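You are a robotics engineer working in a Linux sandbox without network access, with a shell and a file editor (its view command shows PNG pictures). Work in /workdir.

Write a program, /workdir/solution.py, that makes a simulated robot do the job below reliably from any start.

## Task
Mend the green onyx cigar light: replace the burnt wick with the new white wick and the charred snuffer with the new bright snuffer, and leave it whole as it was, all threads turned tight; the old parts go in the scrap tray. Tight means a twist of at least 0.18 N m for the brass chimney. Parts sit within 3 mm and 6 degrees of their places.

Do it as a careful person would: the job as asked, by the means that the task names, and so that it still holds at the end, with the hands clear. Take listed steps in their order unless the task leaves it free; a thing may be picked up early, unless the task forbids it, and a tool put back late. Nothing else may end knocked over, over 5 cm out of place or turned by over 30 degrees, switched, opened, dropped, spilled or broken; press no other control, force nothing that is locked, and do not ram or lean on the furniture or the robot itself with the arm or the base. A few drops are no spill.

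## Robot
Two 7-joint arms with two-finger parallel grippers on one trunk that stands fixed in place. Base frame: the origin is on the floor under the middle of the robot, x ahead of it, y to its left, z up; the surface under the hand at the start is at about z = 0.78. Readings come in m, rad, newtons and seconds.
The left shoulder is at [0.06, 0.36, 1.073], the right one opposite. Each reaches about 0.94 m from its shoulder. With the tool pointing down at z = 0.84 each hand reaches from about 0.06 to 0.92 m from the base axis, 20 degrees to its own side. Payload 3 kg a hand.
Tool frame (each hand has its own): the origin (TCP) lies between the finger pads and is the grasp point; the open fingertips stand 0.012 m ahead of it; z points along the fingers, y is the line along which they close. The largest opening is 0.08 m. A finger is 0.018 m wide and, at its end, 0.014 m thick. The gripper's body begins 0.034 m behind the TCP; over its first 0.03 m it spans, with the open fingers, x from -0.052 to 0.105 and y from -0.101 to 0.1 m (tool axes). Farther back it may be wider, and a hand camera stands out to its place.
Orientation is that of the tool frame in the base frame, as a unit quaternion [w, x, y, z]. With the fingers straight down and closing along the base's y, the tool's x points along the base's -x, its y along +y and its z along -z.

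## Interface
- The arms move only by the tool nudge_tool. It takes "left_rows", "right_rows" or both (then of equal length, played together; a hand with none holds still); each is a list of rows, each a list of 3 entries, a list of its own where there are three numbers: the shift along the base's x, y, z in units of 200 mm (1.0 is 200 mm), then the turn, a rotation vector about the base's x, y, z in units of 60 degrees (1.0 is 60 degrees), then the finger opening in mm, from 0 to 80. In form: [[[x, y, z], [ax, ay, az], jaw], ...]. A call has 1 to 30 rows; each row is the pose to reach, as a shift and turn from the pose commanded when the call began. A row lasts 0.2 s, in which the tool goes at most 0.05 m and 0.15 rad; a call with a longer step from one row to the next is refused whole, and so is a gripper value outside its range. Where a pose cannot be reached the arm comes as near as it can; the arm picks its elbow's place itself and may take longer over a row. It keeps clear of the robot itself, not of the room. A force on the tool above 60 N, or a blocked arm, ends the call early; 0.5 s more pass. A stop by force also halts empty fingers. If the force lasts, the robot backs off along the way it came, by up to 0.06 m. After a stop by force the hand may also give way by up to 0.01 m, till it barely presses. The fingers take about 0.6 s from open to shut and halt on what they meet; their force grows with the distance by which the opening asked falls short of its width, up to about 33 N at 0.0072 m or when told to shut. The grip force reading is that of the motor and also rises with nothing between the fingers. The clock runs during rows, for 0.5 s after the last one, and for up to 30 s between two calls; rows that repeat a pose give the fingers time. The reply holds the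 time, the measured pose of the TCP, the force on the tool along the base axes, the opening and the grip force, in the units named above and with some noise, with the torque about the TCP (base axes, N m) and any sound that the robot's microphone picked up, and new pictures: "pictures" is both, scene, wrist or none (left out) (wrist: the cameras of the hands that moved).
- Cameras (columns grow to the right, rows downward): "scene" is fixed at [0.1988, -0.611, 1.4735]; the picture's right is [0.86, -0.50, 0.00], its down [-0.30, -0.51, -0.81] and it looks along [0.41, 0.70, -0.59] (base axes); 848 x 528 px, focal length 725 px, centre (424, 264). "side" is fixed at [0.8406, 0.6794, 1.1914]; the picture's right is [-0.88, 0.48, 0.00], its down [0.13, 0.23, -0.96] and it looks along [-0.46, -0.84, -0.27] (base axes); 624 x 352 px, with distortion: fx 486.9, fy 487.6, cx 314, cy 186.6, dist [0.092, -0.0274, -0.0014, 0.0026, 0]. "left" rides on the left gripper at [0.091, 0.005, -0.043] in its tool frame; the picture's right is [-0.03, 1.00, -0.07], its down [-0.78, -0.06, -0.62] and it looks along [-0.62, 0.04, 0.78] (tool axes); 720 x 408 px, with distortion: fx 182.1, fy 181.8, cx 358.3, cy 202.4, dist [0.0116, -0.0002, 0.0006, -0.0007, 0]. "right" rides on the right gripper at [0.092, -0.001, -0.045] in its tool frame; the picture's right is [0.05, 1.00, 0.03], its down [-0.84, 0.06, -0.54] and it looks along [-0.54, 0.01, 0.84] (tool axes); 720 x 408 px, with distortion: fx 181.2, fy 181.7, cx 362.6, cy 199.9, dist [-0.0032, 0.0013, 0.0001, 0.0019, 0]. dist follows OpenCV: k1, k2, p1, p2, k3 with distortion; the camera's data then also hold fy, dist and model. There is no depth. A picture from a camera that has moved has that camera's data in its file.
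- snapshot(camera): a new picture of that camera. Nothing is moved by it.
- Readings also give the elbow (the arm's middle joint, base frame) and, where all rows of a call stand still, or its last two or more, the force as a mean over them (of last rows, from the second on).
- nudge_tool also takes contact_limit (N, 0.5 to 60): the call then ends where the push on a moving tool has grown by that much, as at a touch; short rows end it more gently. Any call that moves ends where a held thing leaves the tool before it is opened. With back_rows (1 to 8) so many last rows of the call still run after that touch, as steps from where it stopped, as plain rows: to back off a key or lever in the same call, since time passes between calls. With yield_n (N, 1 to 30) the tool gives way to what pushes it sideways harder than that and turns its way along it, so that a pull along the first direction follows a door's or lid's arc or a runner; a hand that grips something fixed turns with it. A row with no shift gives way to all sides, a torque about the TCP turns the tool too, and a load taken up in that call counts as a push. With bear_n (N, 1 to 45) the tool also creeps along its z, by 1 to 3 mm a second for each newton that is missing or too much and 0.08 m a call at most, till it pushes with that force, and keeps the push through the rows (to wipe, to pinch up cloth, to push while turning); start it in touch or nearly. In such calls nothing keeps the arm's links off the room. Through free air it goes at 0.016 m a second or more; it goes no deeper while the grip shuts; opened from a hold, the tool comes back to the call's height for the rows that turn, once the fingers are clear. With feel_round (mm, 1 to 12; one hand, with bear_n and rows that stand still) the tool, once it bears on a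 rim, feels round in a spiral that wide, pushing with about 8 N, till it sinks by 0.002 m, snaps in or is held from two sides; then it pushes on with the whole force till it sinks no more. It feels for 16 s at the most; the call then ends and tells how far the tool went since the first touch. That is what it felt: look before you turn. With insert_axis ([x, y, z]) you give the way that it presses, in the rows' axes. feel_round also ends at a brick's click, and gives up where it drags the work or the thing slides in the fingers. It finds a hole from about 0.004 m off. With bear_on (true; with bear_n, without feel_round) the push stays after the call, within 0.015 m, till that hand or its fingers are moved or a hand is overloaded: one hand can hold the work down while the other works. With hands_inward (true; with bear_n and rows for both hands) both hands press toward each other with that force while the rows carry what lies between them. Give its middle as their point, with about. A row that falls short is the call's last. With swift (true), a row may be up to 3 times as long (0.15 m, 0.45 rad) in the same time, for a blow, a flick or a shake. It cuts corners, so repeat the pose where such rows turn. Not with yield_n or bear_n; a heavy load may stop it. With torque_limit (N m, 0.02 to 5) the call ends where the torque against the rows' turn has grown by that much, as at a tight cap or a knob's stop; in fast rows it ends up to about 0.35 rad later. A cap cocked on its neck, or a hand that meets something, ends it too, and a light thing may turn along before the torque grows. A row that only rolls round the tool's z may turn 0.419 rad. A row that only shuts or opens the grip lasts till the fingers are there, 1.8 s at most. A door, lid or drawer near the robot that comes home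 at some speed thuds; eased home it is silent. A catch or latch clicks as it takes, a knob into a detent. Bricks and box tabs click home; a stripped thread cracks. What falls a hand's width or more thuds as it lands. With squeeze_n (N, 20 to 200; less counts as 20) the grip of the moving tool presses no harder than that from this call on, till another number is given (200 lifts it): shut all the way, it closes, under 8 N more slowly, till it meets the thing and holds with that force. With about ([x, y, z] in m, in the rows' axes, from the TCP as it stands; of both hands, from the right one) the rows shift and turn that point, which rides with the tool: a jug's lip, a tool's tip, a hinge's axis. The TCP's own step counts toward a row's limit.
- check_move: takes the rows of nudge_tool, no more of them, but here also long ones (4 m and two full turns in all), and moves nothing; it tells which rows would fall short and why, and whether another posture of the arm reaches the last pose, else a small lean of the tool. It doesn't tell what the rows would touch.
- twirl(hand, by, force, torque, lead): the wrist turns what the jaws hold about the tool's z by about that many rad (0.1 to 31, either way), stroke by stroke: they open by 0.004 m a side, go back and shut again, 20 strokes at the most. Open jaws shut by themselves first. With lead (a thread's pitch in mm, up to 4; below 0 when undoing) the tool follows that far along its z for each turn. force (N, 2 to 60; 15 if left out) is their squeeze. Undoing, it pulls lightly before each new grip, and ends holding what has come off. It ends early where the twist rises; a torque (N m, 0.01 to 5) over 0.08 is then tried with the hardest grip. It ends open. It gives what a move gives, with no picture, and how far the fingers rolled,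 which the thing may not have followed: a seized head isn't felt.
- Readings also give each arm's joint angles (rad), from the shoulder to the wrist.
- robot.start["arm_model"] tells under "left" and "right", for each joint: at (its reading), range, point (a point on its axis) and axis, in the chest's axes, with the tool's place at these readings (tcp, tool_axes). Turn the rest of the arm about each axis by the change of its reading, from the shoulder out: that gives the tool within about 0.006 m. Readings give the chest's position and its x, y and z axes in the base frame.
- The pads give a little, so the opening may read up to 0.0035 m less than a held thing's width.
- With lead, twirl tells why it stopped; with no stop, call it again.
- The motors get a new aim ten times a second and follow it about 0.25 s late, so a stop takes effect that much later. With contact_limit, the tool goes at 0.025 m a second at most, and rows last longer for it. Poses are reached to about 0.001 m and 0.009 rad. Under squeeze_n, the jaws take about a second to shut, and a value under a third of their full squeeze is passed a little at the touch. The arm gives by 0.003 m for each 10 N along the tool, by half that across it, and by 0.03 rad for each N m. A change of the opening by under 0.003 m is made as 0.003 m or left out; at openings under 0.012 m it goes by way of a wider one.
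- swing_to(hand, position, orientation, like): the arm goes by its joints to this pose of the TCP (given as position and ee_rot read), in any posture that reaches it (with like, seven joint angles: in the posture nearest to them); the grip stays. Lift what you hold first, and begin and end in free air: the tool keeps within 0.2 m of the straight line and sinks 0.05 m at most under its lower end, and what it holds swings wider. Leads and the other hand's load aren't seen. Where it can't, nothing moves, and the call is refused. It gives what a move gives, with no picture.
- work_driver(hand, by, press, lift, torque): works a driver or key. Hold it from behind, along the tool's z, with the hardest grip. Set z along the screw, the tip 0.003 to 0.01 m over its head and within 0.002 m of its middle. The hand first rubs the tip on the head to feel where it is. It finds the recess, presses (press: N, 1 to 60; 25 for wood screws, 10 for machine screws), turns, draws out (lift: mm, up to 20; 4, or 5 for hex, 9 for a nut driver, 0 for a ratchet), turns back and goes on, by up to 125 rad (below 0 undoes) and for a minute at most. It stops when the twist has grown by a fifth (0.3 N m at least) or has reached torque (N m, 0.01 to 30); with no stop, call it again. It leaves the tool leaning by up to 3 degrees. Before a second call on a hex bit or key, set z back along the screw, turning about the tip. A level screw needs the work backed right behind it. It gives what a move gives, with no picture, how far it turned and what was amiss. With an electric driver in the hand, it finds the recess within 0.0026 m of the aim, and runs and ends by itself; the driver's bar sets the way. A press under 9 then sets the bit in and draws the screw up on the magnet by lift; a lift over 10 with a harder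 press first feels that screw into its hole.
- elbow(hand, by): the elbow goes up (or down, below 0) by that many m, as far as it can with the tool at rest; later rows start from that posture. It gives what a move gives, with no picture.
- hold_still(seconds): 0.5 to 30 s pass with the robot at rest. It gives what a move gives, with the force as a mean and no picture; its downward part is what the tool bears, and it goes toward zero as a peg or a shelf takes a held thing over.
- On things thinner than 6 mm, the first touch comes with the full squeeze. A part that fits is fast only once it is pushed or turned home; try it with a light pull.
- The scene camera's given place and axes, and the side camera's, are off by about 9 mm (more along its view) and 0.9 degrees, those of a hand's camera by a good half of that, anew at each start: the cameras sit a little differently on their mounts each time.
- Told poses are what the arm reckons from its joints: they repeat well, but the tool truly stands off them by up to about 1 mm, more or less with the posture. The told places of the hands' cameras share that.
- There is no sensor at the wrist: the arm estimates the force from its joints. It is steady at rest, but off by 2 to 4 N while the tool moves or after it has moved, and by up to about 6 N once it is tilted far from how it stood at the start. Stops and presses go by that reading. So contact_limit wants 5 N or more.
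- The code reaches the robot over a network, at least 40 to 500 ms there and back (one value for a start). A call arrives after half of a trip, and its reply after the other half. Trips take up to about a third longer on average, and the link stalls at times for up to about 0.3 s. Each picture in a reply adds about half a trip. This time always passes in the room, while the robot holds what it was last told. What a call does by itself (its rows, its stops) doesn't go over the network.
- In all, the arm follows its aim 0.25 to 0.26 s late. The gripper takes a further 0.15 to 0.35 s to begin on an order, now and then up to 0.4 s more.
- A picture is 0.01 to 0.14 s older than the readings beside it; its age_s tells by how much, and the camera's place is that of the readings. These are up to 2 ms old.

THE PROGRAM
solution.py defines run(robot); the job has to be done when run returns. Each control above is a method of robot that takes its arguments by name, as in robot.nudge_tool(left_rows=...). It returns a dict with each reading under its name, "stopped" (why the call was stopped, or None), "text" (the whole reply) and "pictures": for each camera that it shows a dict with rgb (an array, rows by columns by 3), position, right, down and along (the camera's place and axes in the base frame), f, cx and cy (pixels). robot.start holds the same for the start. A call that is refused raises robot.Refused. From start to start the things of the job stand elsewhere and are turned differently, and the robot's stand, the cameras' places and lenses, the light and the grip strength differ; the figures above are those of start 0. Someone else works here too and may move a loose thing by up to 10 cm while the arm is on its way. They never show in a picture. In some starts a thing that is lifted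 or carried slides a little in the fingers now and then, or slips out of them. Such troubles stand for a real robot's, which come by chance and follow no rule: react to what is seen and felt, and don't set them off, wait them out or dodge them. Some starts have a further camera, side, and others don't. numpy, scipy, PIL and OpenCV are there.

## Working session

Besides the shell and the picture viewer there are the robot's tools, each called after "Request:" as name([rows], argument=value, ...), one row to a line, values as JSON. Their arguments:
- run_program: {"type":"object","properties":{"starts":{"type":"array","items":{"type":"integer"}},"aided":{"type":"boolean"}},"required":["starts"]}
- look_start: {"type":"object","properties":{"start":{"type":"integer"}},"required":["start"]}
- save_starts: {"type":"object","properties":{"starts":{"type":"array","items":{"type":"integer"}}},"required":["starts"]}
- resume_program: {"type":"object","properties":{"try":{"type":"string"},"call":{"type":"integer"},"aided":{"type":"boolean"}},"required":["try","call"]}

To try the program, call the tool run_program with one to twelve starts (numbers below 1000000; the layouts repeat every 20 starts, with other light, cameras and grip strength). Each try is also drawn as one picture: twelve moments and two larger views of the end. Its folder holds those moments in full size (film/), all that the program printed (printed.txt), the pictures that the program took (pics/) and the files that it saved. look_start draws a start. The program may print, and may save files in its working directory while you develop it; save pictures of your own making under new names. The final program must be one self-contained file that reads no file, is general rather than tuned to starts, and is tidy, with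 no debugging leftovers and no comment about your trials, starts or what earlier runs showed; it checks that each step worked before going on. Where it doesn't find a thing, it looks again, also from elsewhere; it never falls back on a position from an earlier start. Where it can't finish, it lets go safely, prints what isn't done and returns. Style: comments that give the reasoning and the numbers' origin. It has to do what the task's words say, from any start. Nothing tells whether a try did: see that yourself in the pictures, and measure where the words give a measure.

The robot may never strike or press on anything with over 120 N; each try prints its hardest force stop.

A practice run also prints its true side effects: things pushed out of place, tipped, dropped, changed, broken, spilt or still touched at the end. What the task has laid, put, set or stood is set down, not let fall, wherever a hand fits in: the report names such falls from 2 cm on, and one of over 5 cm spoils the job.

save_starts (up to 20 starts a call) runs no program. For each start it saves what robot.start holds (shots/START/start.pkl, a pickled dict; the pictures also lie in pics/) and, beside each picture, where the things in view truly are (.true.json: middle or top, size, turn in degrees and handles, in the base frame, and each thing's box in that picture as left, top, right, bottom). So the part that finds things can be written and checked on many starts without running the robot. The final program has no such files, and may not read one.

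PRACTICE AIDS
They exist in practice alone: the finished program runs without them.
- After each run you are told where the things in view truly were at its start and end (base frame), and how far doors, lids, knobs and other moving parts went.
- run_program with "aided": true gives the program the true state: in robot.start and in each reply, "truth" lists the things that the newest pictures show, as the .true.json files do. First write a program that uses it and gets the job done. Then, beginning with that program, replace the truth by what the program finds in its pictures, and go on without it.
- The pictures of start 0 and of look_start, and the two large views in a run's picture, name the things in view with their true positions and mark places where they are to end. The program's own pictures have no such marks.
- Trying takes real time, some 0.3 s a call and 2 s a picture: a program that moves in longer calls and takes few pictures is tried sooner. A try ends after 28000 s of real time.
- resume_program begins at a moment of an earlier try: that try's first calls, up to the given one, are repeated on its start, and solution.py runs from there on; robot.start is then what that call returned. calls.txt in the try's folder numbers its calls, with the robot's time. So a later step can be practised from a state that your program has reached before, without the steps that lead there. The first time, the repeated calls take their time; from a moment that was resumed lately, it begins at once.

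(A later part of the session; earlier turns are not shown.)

View /workdir/v/z.png

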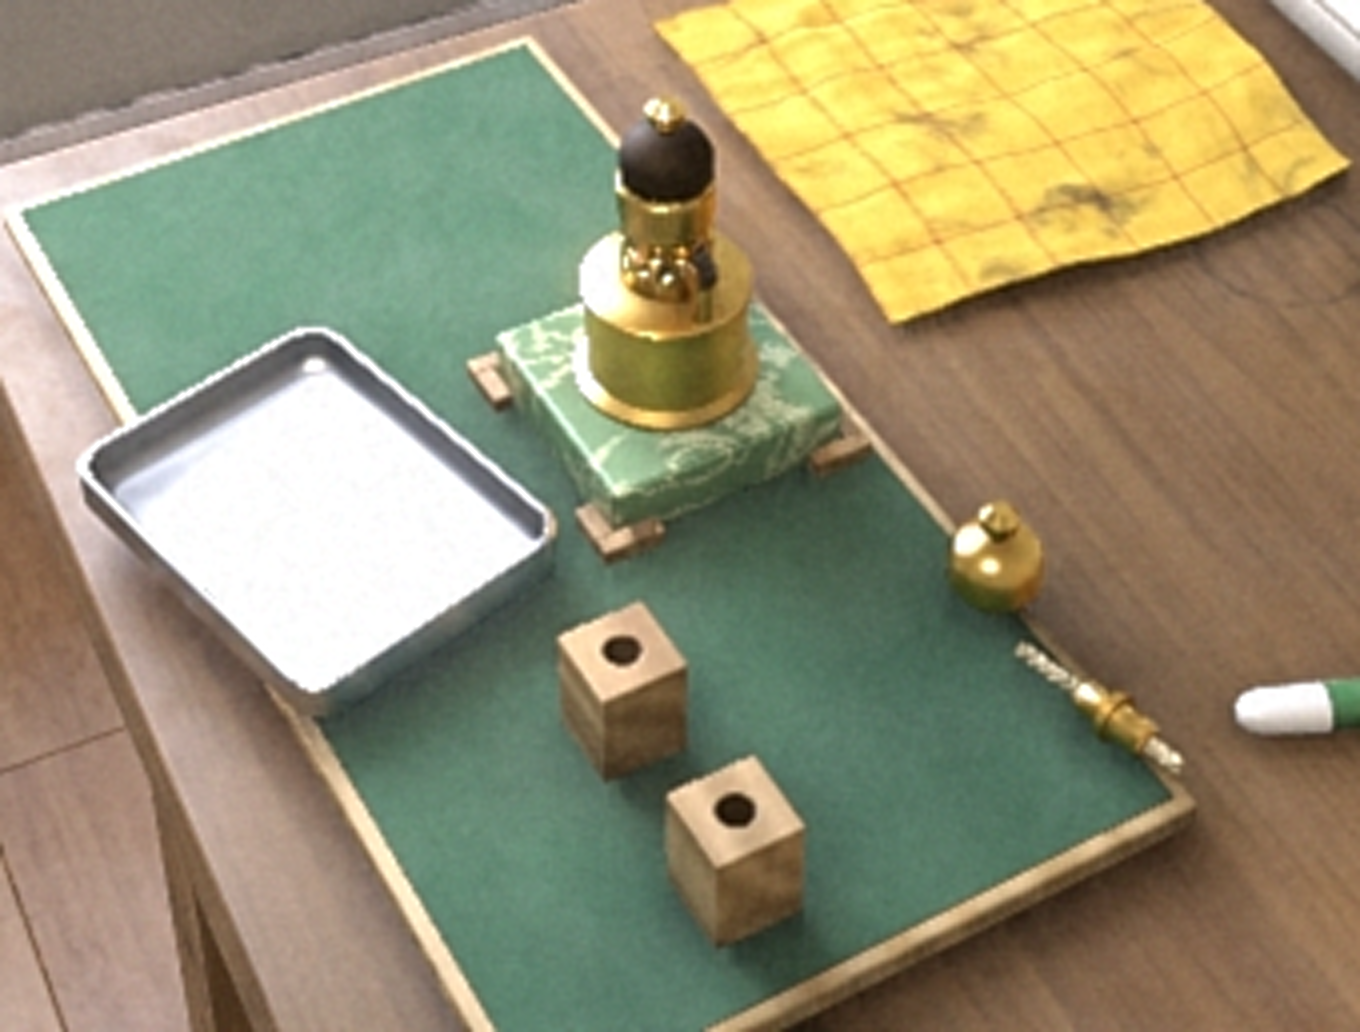

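View /workdir/v/sc0.jpg

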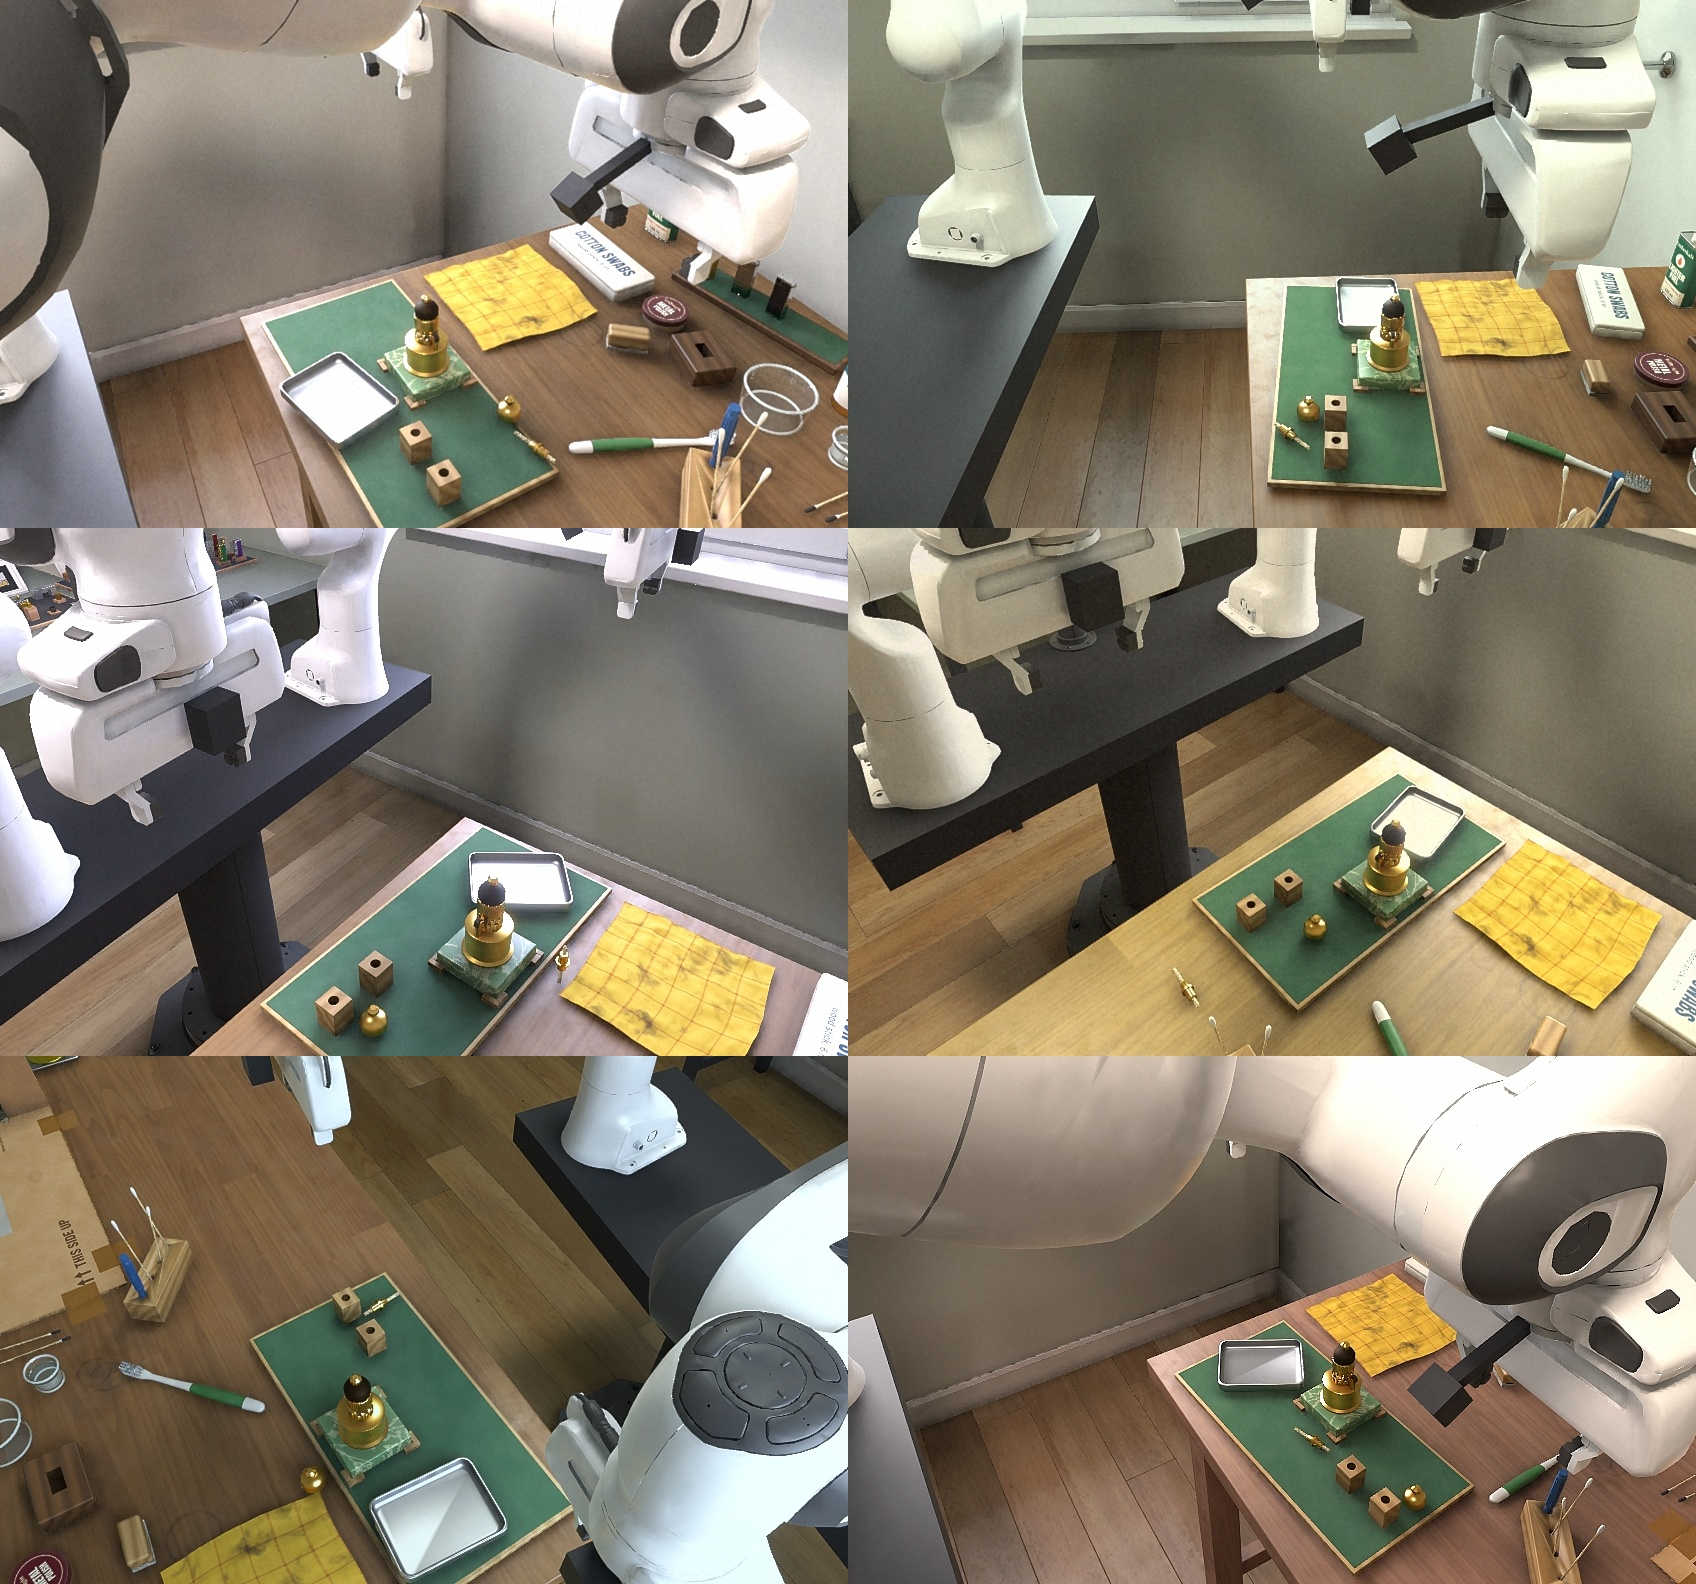

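```bash
cd /workdir; cat > /tmp/b.py <<'E'
import cv2,numpy as np,json
out=[]
for s in range(20):
    im=cv2.imread(f'shots/{s}/pics/000_scene.png')
    T=json.load(open(f'shots/{s}/pics/000_scene.true.json'))['things']
    B=np.array([t['box'] for t in T if 'box' in t and any(k in t['name'] for k in('wick','snuf','scrap','onyx'))])
    c=((B[:,:2].min(0)+B[:,2:].max(0))/2)
    im=cv2.getRectSubPix(im,(380,280),tuple(c.astype(float)))
    cv2.putText(im,str(s),(5,25),0,0.9,(0,0,255),2)
    out.append(im)
cv2.imwrite('v/all.jpg',np.vstack([np.hstack(out[i:i+4]) for i in range(4,20,4)]))
E
python3 /tmp/b.py
```

```text
(no output)
```

View /workdir/v/all.jpg

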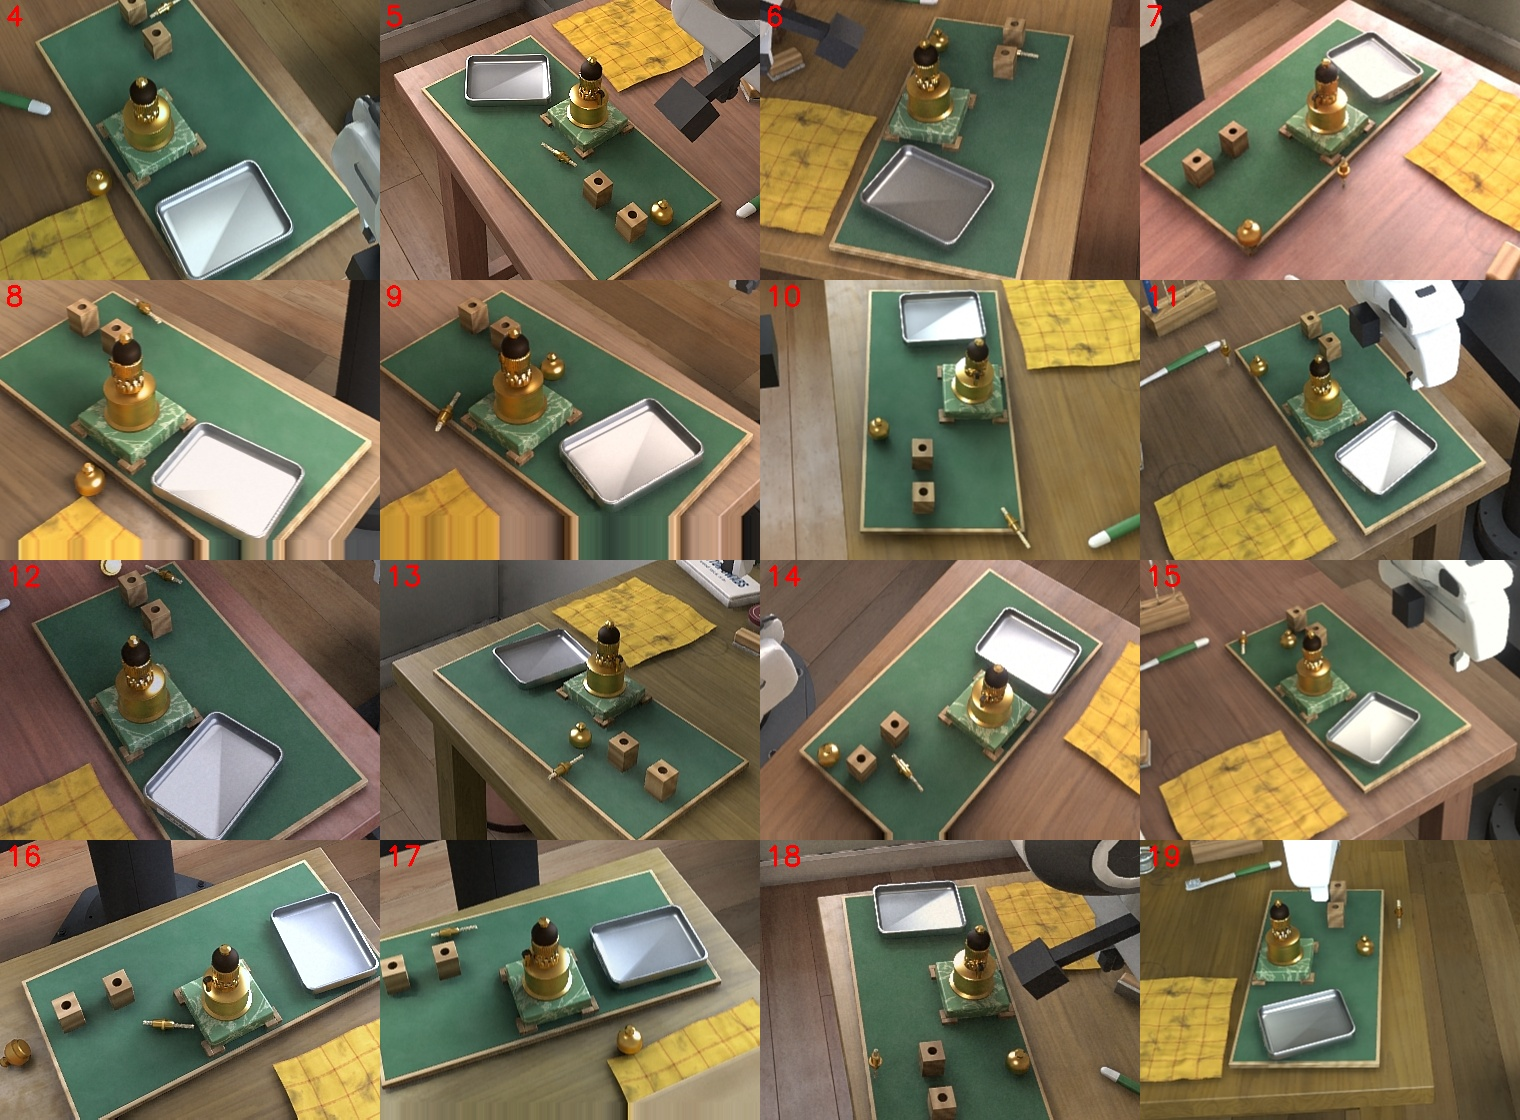

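```bash
cd /workdir; mkdir -p dev; cat > dev/lib0.py <<'E'
import numpy as np, cv2, pickle, time
from scipy.spatial.transform import Rotation as Rot
def quat(q): return Rot.from_quat([q[1],q[2],q[3],q[0]]).as_matrix()
def rv(v): return Rot.from_rotvec(np.asarray(v,float)).as_matrix()
DOWN=np.diag([-1.,1,-1])
def down(yaw=0,tilt=0): return rv([0,0,np.radians(yaw)])@rv([0,np.radians(tilt),0])@DOWN
class A:
    def __init__(s,robot):
        s.r=robot; s.last=robot.start; s.jaw={h:robot.start[h+'_finger_gap']*1000 if robot.start[h+'_gripper_force']<5 else 0 for h in('left','right')}; s.truth={}; s.note(robot.start); s.n=0
    def note(s,rep):
        if 'right_position' in rep: s.last=rep
        t=rep.get('truth') or []
        if isinstance(t,dict): t=t['things']
        for x in t: s.truth[x['name']]=x
        return rep
    def pose(s,h): return np.array(s.last[h+'_position']),quat(s.last[h+'_ee_rot'])
    def go(s,h,p=None,R=None,jaw=None,step=0.04,hold=0,**kw):
        p0,R0=s.pose(h)
        d=np.zeros(3) if p is None else np.asarray(p)-p0
        w=np.zeros(3) if R is None else Rot.from_matrix(R@R0.T).as_rotvec()
        if jaw is not None: s.jaw[h]=jaw
        n=int(max(1,np.ceil(np.linalg.norm(d)/step),np.ceil(np.linalg.norm(w)/0.14)))
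        rows=[[list(d*i/n/0.2),list(w*i/n/np.radians(60)),min(80,s.jaw[h])] for i in list(range(1,n+1))+[n]*hold]
        return s.note(s.r.nudge_tool(**{h+'_rows':rows},**kw))
    def show(s,h,tag=''):
        l=s.last; print(tag,l['time'],l[h+'_position'],l[h+'_ee_rot'],'F',l[h+'_contact_force'],'T',l[h+'_wrist_torque'],'gap',l[h+'_finger_gap'],l[h+'_gripper_force'],l['stopped'])
    def snap(s,c,tag=''):
        rep=s.note(s.r.snapshot(camera=c)); s.n+=1
        pickle.dump((rep,{k:v for k,v in s.last.items() if k!='pictures'}),open(f'snap{s.n:02d}_{c}{tag}.pkl','wb'))
        return rep
E
cat dev/lib0.py > solution.py; cat >> solution.py <<'E'
def run(robot):
    a=A(robot); h='right'
    T=a.truth
    L=np.array(T['brass chimney']['centre'])
    r=a.go(h,L+[0,0,0.12],down()); print(r['text']); print(r.keys())
    r=a.snap(h); print(r['text'],r.keys())
    for yaw in (0,60,-60):
        a.go(h,L+[0,0,0.075],down(yaw)); a.show(h); a.snap(h)
    a.go(h,L+[0,0,0.075],down(0))
    S=np.array(T['charred snuffer']['centre'])
    a.go(h,S+[0,0,0.003],down(0)); a.show(h); a.snap(h); a.snap('scene')
    a.go(h,L+[0,0,0.02],down(0)); a.show(h); a.snap(h)
    a.go(h,S+[0,0,0.003],down(0))
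    r=a.go(h,jaw=0,squeeze_n=20); a.show(h,'grip'); print(r['text']); a.snap(h)
    a.go(h,S+[0,0,0.05],step=0.005,contact_limit=15); a.show(h,'lift'); a.snap(h); a.snap('scene')
    print(a.truth)
    tr=np.array(T['scrap']['top'])
    a.go(h,[tr[0],tr[1],S[2]+0.05]); a.snap(h)
    a.go(h,tr+[0,0,0.04]);
    r=a.go(h,tr+[0,0,0.01],step=0.002,contact_limit=5);a.show(h,'put');print(r['text'])
    a.go(h,jaw=45); a.go(h,[tr[0],tr[1],S[2]+0.05])
    a.go(h,L+[0,0,0.07]); a.snap(h)
    a.go(h,L+[0.06,0,0.05]); a.snap(h)
    a.go(h,L+[0,0,0.05])
    a.go(h,L+[0,0,0.014],down(0)); a.snap(h)
    r=a.note(robot.twirl(hand=h,by=-15,force=30,lead=-2)); print(r['text']); a.snap(h); a.snap('scene')
    print(a.truth)
E
```

```text
(no output)
```

Request:
run_program(starts=[0], aided=true)

```text
start 0: the program crashed; ended at 24 s after 24 calls; force stops 1, the hardest at 78 N; side effects: dl tank was pushed out of place; dl charred is still touched; picture: runs/002_start0/film.png
truly, at the start (base frame, m): white wick middle [0.594, -0.194, 0.8], turned 13.0 degrees; brass chimney middle [0.549, -0.019, 0.876], turned -91.0 degrees; bright snuffer middle [0.598, -0.135, 0.809], turned -81.0 degrees; charred snuffer middle [0.549, -0.019, 0.907], turned -91.0 degrees; scrap top [0.427, -0.009, 0.796], turned -168.0 degrees; cotton swab middle [0.678, -0.368, 0.867], turned 131.0 degrees; cotton swab middle [0.716, -0.358, 0.867], turned 131.0 degrees; cotton swab middle [0.663, -0.404, 0.867], turned 131.0 degrees; small screwdriver middle [0.736, -0.329, 0.851], turned -29.0 degrees; wooden tool block middle [0.697, -0.363, 0.802], turned -49.0 degrees; toothbrush middle [0.728, -0.251, 0.789], turned -26.0 degrees; yellow polishing cloth middle [0.75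, 0.075, 0.781], its own corners [[0.657, 0.181, 0.781], [0.643, -0.013, 0.781], [0.837, -0.028, 0.781], [0.851, 0.166, 0.781]], 100% lying open; onyx cigar light body middle [0.549, -0.019, 0.835], turned -91.0 degrees; felt polishing block middle [0.825, -0.102, 0.794], turned -41.0 degrees; glass soaking dish middle [0.896, -0.288, 0.803], turned -94.0 degrees; spirit bottle cap middle [0.991, -0.334, 0.905], turned -37.0 degrees
truly, at the end (base frame, m): white wick middle [0.594, -0.194, 0.8], turned 13.0 degrees; brass chimney middle [0.435, -0.003, 0.883], turned -87.0 degrees; bright snuffer middle [0.598, -0.135, 0.809], turned -81.0 degrees; charred snuffer middle [0.434, -0.003, 0.915], turned -87.0 degrees; scrap top [0.433, -0.008, 0.796], turned -177.0 degrees; onyx cigar light body middle [0.436, -0.002, 0.842], turned -87.0 degrees; scrap tray middle [0.433, -0.008, 0.801], turned -177.0 degrees; green job board middle [0.498, -0.018, 0.804], turned -91.0 degrees; yellow polishing cloth middle [0.75, 0.075, 0.781], its own corners [[0.657, 0.181, 0.781], [0.643, -0.013, 0.781], [0.837, -0.028, 0.781], [0.851, 0.166, 0.781]], 100% lying open; toothbrush middle [0.728, -0.251, 0.789], turned -26.0 degrees; felt polishing block middle [0.825, -0.102, 0.794], turned -41.0 degrees; cotton swab middle [0.678, -0.368, 0.867], turned 131.0 degrees; swab tin lid middle [0.919, 0.064, 0.803], turned to -0.0 degrees (shut 0.0, open 102.0); small screwdriver middle [0.736, -0.329, 0.851], turned -29.0 degrees
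truly, parts that move: swab tin lid turns from 0 (shut) to 102 (open) degrees: -0 at the start, -0 to -0 on the way, -0 at the end
, -0.234, 0.784]]}, 'yellow polishing cloth': {'name': 'yellow polishing cloth', 'centre': [0.75, 0.075, 0.781], 'corners': [[0.837, -0.028, 0.781], [0.851, 0.166, 0.781], [0.657, 0.181, 0.781], [0.643, -0.013, 0.781]], 'top_z': 0.782, 'own_corners': [[0.657, 0.181, 0.781], [0.643, -0.013, 0.781], [0.837, -0.028, 0.781], [0.851, 0.166, 0.781]], 'lies_open': 1.0}, 'onyx cigar light body': {'name': 'onyx cigar light body', 'centre': [0.55, -0.019, 0.882], 'size': [0.084, 0.084, 0.087], 'yaw': -91.0, 'tilt': 0, 'foot_top_z': [0.838, 0.925]}, 'felt polishing block': {'name': 'felt polishing block', 'centre': [0.825, -0.102, 0.794], 'size': [0.055, 0.027, 0.029], 'yaw': -41.0, 'tilt': 0, 'foot_top_z': [0.78, 0.809]}, 'glass soaking dish': {'name': 'glass soaking dish', 'centre': [0.896, -0.288, 0.803], 'size': [0.085, 0.083, 0.046], 'yaw': -94.0, 'tilt': 0, 'foot_top_z': [0.78, 0.825]}, 'spirit bottle cap': {'name': 'spirit bottle cap', 'centre': [0.991, -0.334, 0.905], 'size': [0.028, 0.028, 0.016], 'yaw': -37.0, 'tilt': 0, 'foot_top_z': [0.897, 0.913]}, 'green job board': {'name': 'green job board', 'centre': [0.498, -0.018, 0.804], 'size': [0.422, 0.215, 0.048], 'yaw': -91.0, 'tilt': 0, 'foot_top_z': [0.78, 0.828]}, 'scrap tray': {'name': 'scrap tray', 'centre': [0.427, -0.009, 0.801], 'size': [0.1, 0.131, 0.018], 'yaw': -168.0, 'tilt': 0, 'foot_top_z': [0.792, 0.81]}, 'polish tin lid': {'name': 'polish tin lid', 'centre': [0.913, -0.086, 0.797], 'size': [0.067, 0.065, 0.009], 'yaw': -89.0, 'tilt': 0, 'foot_top_z': [0.792, 0.801]}, 'metal polish tin': {'name': 'metal polish tin', 'centre': [0.913, -0.086, 0.789], 'size': [0.06, 0.06, 0.018], 'yaw':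 -89.0, 'tilt': 0, 'foot_top_z': [0.78, 0.798]}}
Traceback (most recent call last):
  File "solution.py", line 50, in run
    r=a.go(h,tr+[0,0,0.01],step=0.002,contact_limit=5);a.show(h,'put');print(r['text'])
  File "solution.py", line 24, in go
    return s.note(s.r.nudge_tool(**{h+'_rows':rows},**kw))
                  ~~~~~~~~~~~~~~^^^^^^^^^^^^^^^^^^^^^^^^^
Refused: the rows must be a list of 1 to 30 entries
```

```bash
cd /workdir/runs/002_start0; ls . pics; cut -c1-400 printed.txt | head -80; cat calls.txt | cut -c1-150
```

```text
.:
calls.txt
film
film.png
pics
printed.txt
snap01_right.pkl
snap02_right.pkl
snap03_right.pkl
snap04_right.pkl
snap05_right.pkl
snap06_scene.pkl
snap07_right.pkl
snap08_right.pkl
snap09_right.pkl
snap10_scene.pkl
snap11_right.pkl
solution.py

pics:
000_left.json
000_left.png
000_right.json
000_right.png
000_scene.json
000_scene.png
000_side.json
000_side.png
002_right.json
002_right.png
004_right.json
004_right.png
007_right.json
007_right.png
009_right.json
009_right.png
013_right.json
013_right.png
014_scene.json
014_scene.png
016_right.json
016_right.png
019_right.json
019_right.png
022_right.json
022_right.png
023_scene.json
023_scene.png
025_right.json
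025_right.png
time: 2.2
left_position: [0.6473, 0.2605, 1.0864]
left_ee_rot: [0.0, 0.001, 1.0, 0.0]
left_contact_force: [0.3, 0.5, -0.4]
left_wrist_torque: [-0.14, -0.04, 0.0]
left_finger_gap: 0.0799
left_gripper_force: 0.2
left_joint angles: [0.093, 0.133, 0.079, 1.859, -0.012, 1.148, 0.175]
left_elbow: [0.182, 0.3419, 1.3751]
right_position: [0.549, -0.0178, 0.9964]
right_ee_rot: [0.0, 0.002, 1.0, -0.001]
right_contact_force: [0.7, 1.0, 1.4]
right_wrist_torque: [-0.18, 0.12, 0.08]
right_finger_gap: 0.0799
right_gripper_force: 0.0
right_joint angles: [0.349, 0.23, 0.276, 1.977, -0.079, 0.944, 0.668]
right_elbow: [0.1929, -0.2881, 1.3631]
right joints allow a turn about the tool's z of: [1.396, -4.887]
chest position: [-0.0001, -0.0001, 1.0729]
chest axes: [[1.0, 0.0, 0.0], [0.0, 1.0, 0.0001], [0.0, -0.0001, 1.0]]
dict_keys(['stopped', 'text', 'time', 'left_position', 'left_ee_rot', 'left_contact_force', 'left_wrist_torque', 'left_finger_gap', 'left_gripper_force', 'left_joint angles', 'left_elbow', 'right_position', 'right_ee_rot', 'right_contact_force', 'right_wrist_torque', 'right_finger_gap', 'right_gripper_force', 'right_joint angles', 'right_elbow', "right joints allow a turn about the tool's z of", '
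taken dict_keys(['stopped', 'text', 'taken', 'truth', 'pictures'])
 3.4 [0.5487, -0.0197, 0.9504] [0.001, -0.003, 1.0, 0.0] F [0.8, 0.9, 0.9] T [-0.29, 0.04, 0.14] gap 0.0799 0.0 None
 5.9 [0.5496, -0.0191, 0.9513] [0.0, -0.5, 0.866, 0.0] F [0.7, -0.6, 0.7] T [-0.08, 0.11, 0.06] gap 0.0799 0.0 None
 9.7 [0.5489, -0.0183, 0.9509] [0.001, 0.502, 0.865, 0.001] F [0.6, 0.2, -0.7] T [-0.06, 0.08, 0.15] gap 0.0799 0.1 None
 13.0 [0.5489, -0.0189, 0.9102] [0.002, 0.003, 1.0, 0.003] F [0.0, 0.5, 1.0] T [-0.19, -0.21, 0.2] gap 0.0799 0.1 None
 14.2 [0.549, -0.0191, 0.8952] [-0.002, -0.002, 1.0, -0.003] F [0.2, 0.2, 0.2] T [-0.16, 0.01, 0.19] gap 0.0799 0.1 None
grip 17.8 [0.5488, -0.019, 0.9101] [0.001, 0.003, 1.0, 0.002] F [1.4, 0.2, 0.8] T [-0.16, 0.1, 0.15] gap 0.029 18.7 None
time: 17.8
left_position: [0.6474, 0.2607, 1.0863]
left_ee_rot: [0.0, 0.001, 1.0, 0.0]
left_contact_force: [0.3, 0.5, -0.2]
left_mean force: [0.34, 0.51, -0.24]
left_wrist_torque: [-0.05, -0.01, -0.01]
left_finger_gap: 0.0799
left_gripper_force: 0.1
left_joint angles: [0.093, 0.134, 0.079, 1.859, -0.012, 1.148, 0.175]
left_elbow: [0.182, 0.3419, 1.3751]
right_position: [0.5488, -0.019, 0.9101]
right_ee_rot: [0.001, 0.003, 1.0, 0.002]
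right_contact_force: [1.4, 0.2, 0.8]
right_mean force: [1.25, -0.05, 0.69]
right_wrist_torque: [-0.16, 0.1, 0.15]
right_finger_gap: 0.029
right_gripper_force: 18.7
right_joint angles: [0.375, 0.358, 0.241, 2.044, -0.12, 0.75, 0.693]
right_elbow: [0.2262, -0.2739, 1.341]
right joints allow a turn about the tool's z of: [1.571, -4.887]
chest position: [-0.0001, -0.0, 1.0729]
chest axes: [[1.0, 0.0, 0.0], [0.0, 1.0, 0.0], [0.0, 0.0, 1.0]]
lift 20.5 [0.5498, -0.0197, 0.9571] [0.001, 0.003, 1.0, 0.002] F [0.3, 0.2, -7.3] T [-0.28, 0.0, 0.03] gap 0.029 18.9 None
{'white wick': {'name': 'white wick', 'centre': [0.594, -0.194, 0.8], 'size': [0.016, 0.016, 0.06], 'yaw': 13.0, 'tilt': 90, 'foot_top_z': [0.79, 0.809]}, 'brass chimney': {'name': 'brass chimney', 'centre': [0.55, -0.019, 0.922], 'size': [0.031, 0.031, 0.04], 'yaw': -91.0, 'tilt': 0, 'foot_top_z': [0.902, 0.943]}, 'bright snuffer': {'name': 'bright snuffer', 'centre': [0.598, -0.135, 0.809], 'siz
Traceback (most recent call last):
  File "solution.py", line 50, in run
    r=a.go(h,tr+[0,0,0.01],step=0.002,contact_limit=5);a.show(h,'put');print(r['text'])
  File "solution.py", line 24, in go
    return s.note(s.r.nudge_tool(**{h+'_rows':rows},**kw))
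                  ~~~~~~~~~~~~~~^^^^^^^^^^^^^^^^^^^^^^^^^
Refused: the rows must be a list of 1 to 30 entries
1 2.2 s nudge_tool
2 2.3 s snapshot
3 3.4 s nudge_tool
4 3.5 s snapshot
5 5.9 s nudge_tool
6 6.0 s snapshot
7 9.7 s nudge_tool
8 9.8 s snapshot
9 12.0 s nudge_tool
10 13.0 s nudge_tool
11 13.1 s snapshot
12 13.3 s snapshot
13 14.2 s nudge_tool
14 14.3 s snapshot
15 15.2 s nudge_tool
16 17.8 s nudge_tool
17 17.9 s snapshot
18 20.5 s nudge_tool
19 20.6 s snapshot
20 20.8 s snapshot
21 22.3 s nudge_tool
22 22.4 s snapshot
23 23.8 s nudge_tool
```

```bash
cd /workdir; cat > dev/mont.py <<'E'
"""mont.py out cols scale file[:x0,y0,x1,y1] ..."""
import sys,cv2,numpy as np
out,cols,sc=sys.argv[1],int(sys.argv[2]),float(sys.argv[3]); ims=[]
for a in sys.argv[4:]:
    f,*c=a.split(':'); im=cv2.imread(f)
    if c:
        x0,y0,x1,y1=map(int,c[0].split(',')); im=im[y0:y1,x0:x1]
    s=float(c[1]) if len(c)>1 else sc
    im=cv2.resize(im,None,fx=s,fy=s,interpolation=cv2.INTER_CUBIC if s>1 else cv2.INTER_AREA)
    cv2.putText(im,f.split('/')[-1][:-4],(3,14),0,0.5,(0,0,255),1); ims.append(im)
H=max(i.shape[0] for i in ims);W=max(i.shape[1] for i in ims)
ims=[cv2.copyMakeBorder(i,0,H-i.shape[0],0,W-i.shape[1],0) for i in ims]
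while len(ims)%cols: ims.append(ims[0]*0)
cv2.imwrite(out,np.vstack([np.hstack(ims[i:i+cols]) for i in range(0,len(ims),cols)]))
E
P=runs/002_start0/pics; python3 dev/mont.py v/a.jpg 3 2 $P/002_right.png:240,40,490,300 $P/004_right.png:240,40,490,300 $P/007_right.png:240,40,490,300 $P/013_right.png:240,90,490,350 $P/016_right.png:240,120,490,380 $P/019_right.png:240,90,490,350
```

```text
(no output)
```

View /workdir/v/a.jpg

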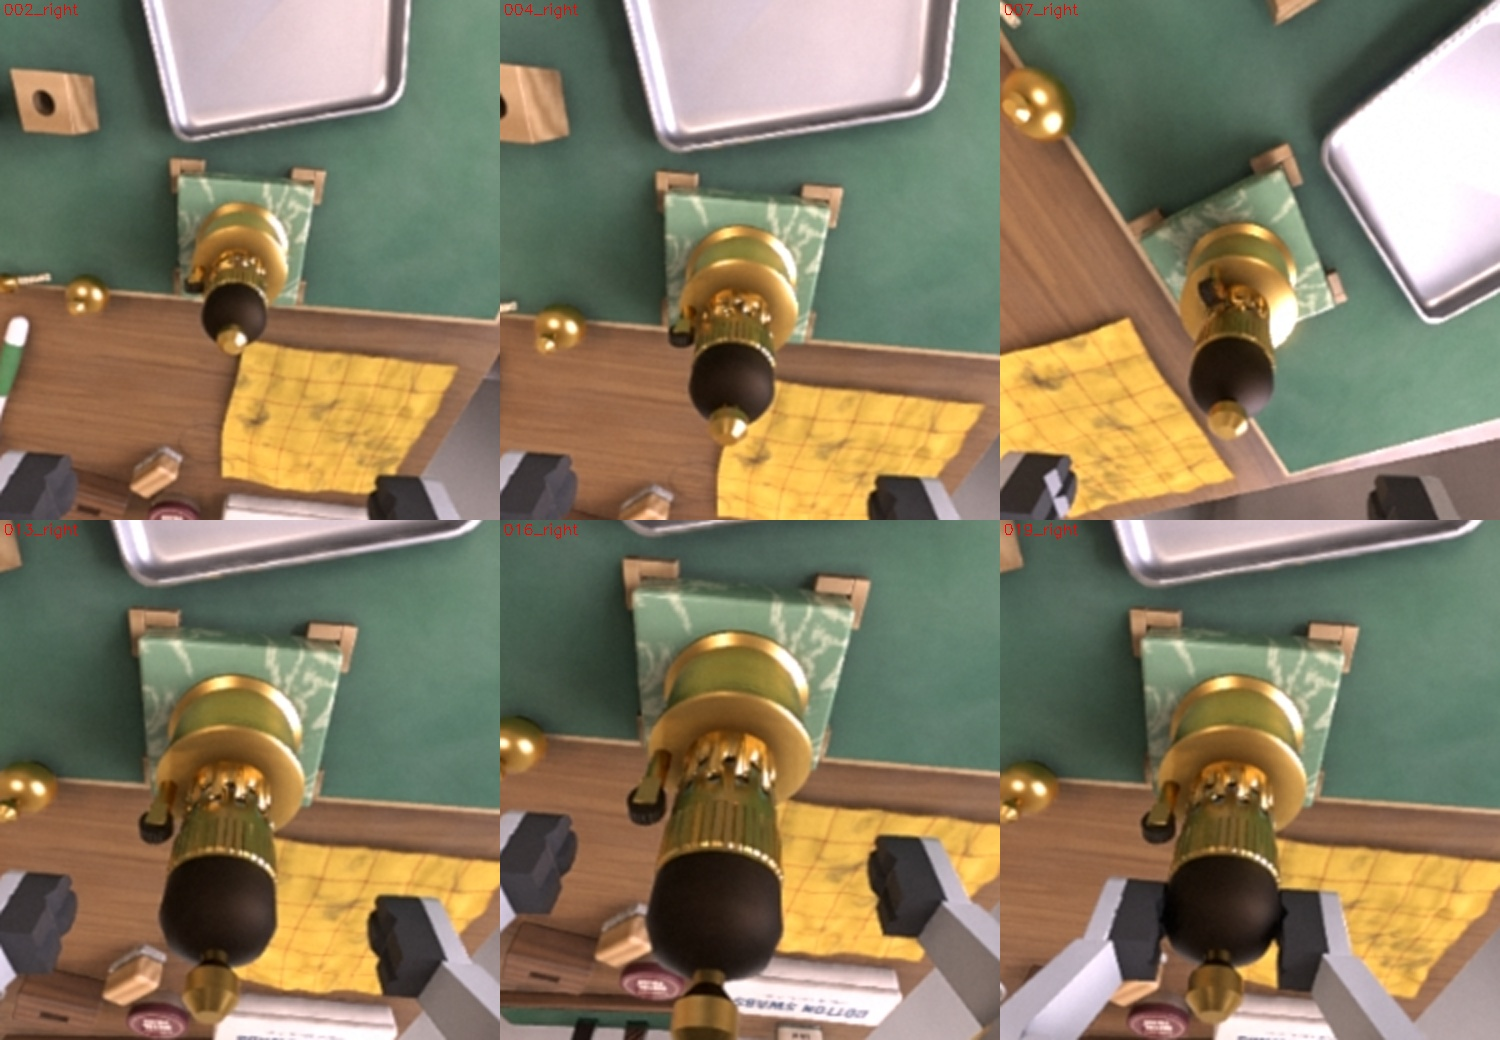

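```bash
cd /workdir; cat >> dev/lib0.py <<'E'
CAM=np.array([0.092,0,-0.045])
E
cat dev/lib0.py > solution.py; cat >> solution.py <<'E'
def run(robot):
    a=A(robot); h='right'
    T=a.truth
    L=np.array(T['brass chimney']['centre'])
    B=np.array(T['bright snuffer']['centre'])
    W=np.array(T['white wick']['centre'])
    def cam_at(c,R):
        p=np.asarray(c)-R@CAM
        p0,_=a.pose(h)
        z=max(p[2],p0[2],0.9)
        a.go(h,[p0[0],p0[1],z]); a.go(h,[p[0],p[1],z],R); a.go(h,p,R); a.snap(h)
    a.go(h,jaw=10)
    cam_at(B+[0,0,0.06],down(0))
    cam_at(B+[-0.04,0,0.05],down(-20))
    cam_at(B+[0,0.04,0.05],down(-90))
    cam_at(B+[0.03,0.03,0.05],down(-130))
    cam_at(W+[0,0,0.06],down(-130))
    a.go(h,W+[0,0,0.2],down(0))
    S=np.array(T['charred snuffer']['centre'])
    a.go(h,S+[0,0,0.07],down(0),jaw=60)
    a.go(h,S+[0,0,0.003],down(0)); a.go(h,S+[0,0,0.003],down(0)); a.snap(h)
    r=a.go(h,jaw=0,squeeze_n=30); a.show(h,'grip')
    for y in (10,20,30,45,60,75):
        r=a.go(h,None,down(y),torque_limit=0.5); a.show(h,y); a.snap(h)
        print([(T[n]['yaw'],T[n]['centre'][2]) for n in('charred snuffer','brass chimney','onyx cigar light body')])
E
```

```text
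(no output)
```

Request:
run_program(starts=[12], aided=true)

```text
start 12: the program ran to its end; ended at 50 s after 39 calls; force stops 0; side effects: dl charred is still touched; dl chimney was turned back after it was tightened; picture: runs/003_start12/film.png
truly, at the start (base frame, m): white wick middle [0.517, -0.222, 0.81], turned -162.0 degrees; brass chimney middle [0.664, -0.053, 0.886], turned -97.0 degrees; bright snuffer middle [0.558, -0.297, 0.802], turned 109.0 degrees; charred snuffer middle [0.664, -0.053, 0.917], turned -97.0 degrees; scrap top [0.657, 0.066, 0.806], turned 104.0 degrees; cotton swab middle [0.69, -0.44, 0.869], turned 88.0 degrees; cotton swab middle [0.722, -0.426, 0.869], turned 88.0 degrees; cotton swab middle [0.753, -0.443, 0.869], turned 88.0 degrees; small screwdriver middle [0.785, -0.436, 0.855], turned -72.0 degrees; wooden tool block middle [0.737, -0.434, 0.81], turned -92.0 degrees; toothbrush middle [0.798, -0.337, 0.798], turned -5.0 degrees; scrap tray middle [0.657, 0.066, 0.811], turned 104.0 degrees; onyx cigar light body middle [0.664, -0.053, 0.845], turned -97.0 degrees; green job board middle [0.614, -0.047, 0.814], turned -97.0 degrees
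truly, at the end (base frame, m): white wick middle [0.517, -0.222, 0.81], turned -162.0 degrees; brass chimney middle [0.664, -0.053, 0.886], turned -39.0 degrees; bright snuffer middle [0.558, -0.297, 0.802], turned 109.0 degrees; charred snuffer middle [0.664, -0.053, 0.918], turned -23.0 degrees; scrap top [0.657, 0.066, 0.806], turned 104.0 degrees; onyx cigar light body middle [0.664, -0.053, 0.846], turned -96.0 degrees; green job board middle [0.614, -0.047, 0.814], turned -97.0 degrees; scrap tray middle [0.657, 0.066, 0.811], turned 104.0 degrees; yellow polishing cloth middle [0.854, 0.042, 0.791], its own corners [[0.762, 0.15, 0.791], [0.746, -0.044, 0.791], [0.941, -0.062, 0.792], [0.957, 0.133, 0.791]], 100% lying open; felt polishing block middle [0.927, -0.113, 0.802], turned -120.0 degrees; toothbrush middle [0.798, -0.337, 0.798], turned -5.0 degrees; filling cradle middle [0.953, -0.221, 0.805], turned -98.0 degrees; cotton swab middle [0.722, -0.426, 0.869], turned 88.0 degrees; swab tin lid middle [1.016, 0.045, 0.811], turned to -0.0 degrees (shut 0.0, open 102.0); swab tin middle [1.016, 0.045, 0.798], turned -91.0 degrees; cotton swab middle [0.69, -0.44, 0.869], turned 88.0 degrees
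truly, parts that move: swab tin lid turns from 0 (shut) to 102 (open) degrees: -0 at the start, -0 to -0 on the way, -0 at the end
grip 39.7 [0.6646, -0.0532, 0.9204] [0.002, 0.001, 1.0, -0.003] F [-0.4, 1.4, -0.7] T [-0.23, -0.1, 0.11] gap 0.0288 25.5 None
10 40.9 [0.6646, -0.0531, 0.9204] [-0.002, -0.087, 0.996, 0.0] F [-0.5, 0.5, -1.7] T [0.0, -0.03, 0.04] gap 0.0288 25.2 None
[(-87.0, 0.917), (-91.0, 0.886), (-96.0, 0.846)]
20 42.6 [0.6644, -0.0528, 0.9205] [0.001, -0.174, 0.985, 0.0] F [0.7, 1.2, -0.3] T [-0.25, -0.01, 0.08] gap 0.0288 24.8 None
[(-77.0, 0.917), (-86.0, 0.886), (-96.0, 0.845)]
30 44.3 [0.6643, -0.0527, 0.9205] [0.001, -0.258, 0.966, 0.0] F [0.5, 0.7, -0.4] T [-0.21, 0.04, 0.06] gap 0.0288 25.3 None
[(-67.0, 0.917), (-80.0, 0.886), (-96.0, 0.845)]
45 45.9 [0.6644, -0.0526, 0.9206] [0.001, -0.384, 0.923, 0.001] F [-1.3, 0.8, -0.7] T [0.06, -0.06, 0.06] gap 0.0288 25.4 None
[(-52.0, 0.917), (-68.0, 0.886), (-96.0, 0.846)]
60 47.6 [0.6643, -0.0525, 0.9207] [-0.002, -0.502, 0.865, 0.0] F [0.1, 2.0, 0.8] T [0.14, 0.02, 0.06] gap 0.0288 25.0 None
[(-37.0, 0.917), (-54.0, 0.886), (-96.0, 0.846)]
75 49.3 [0.6644, -0.0524, 0.9208] [-0.003, -0.606, 0.795, 0.001] F [-2.3, 2.8, 1.0] T [-0.01, 0.18, 0.1] gap 0.0288 25.4 None
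[(-23.0, 0.917), (-39.0, 0.886), (-96.0, 0.846)]
```

```bash
cd /workdir; P=runs/003_start12/pics; ls $P/*right.png; F=($P/*right.png); python3 dev/mont.py v/a.jpg 3 2 ${F[1]}:220,0,500,220 ${F[2]}:220,100,500,320 ${F[3]}:220,100,500,320 ${F[4]}:220,100,500,320 ${F[5]}:220,0,500,220  ${F[6]}:220,180,500,400
```

```text
runs/003_start12/pics/000_right.png
runs/003_start12/pics/006_right.png
runs/003_start12/pics/010_right.png
runs/003_start12/pics/016_right.png
runs/003_start12/pics/021_right.png
runs/003_start12/pics/025_right.png
runs/003_start12/pics/032_right.png
runs/003_start12/pics/036_right.png
runs/003_start12/pics/038_right.png
runs/003_start12/pics/040_right.png
runs/003_start12/pics/043_right.png
runs/003_start12/pics/045_right.png
runs/003_start12/pics/047_right.png
```

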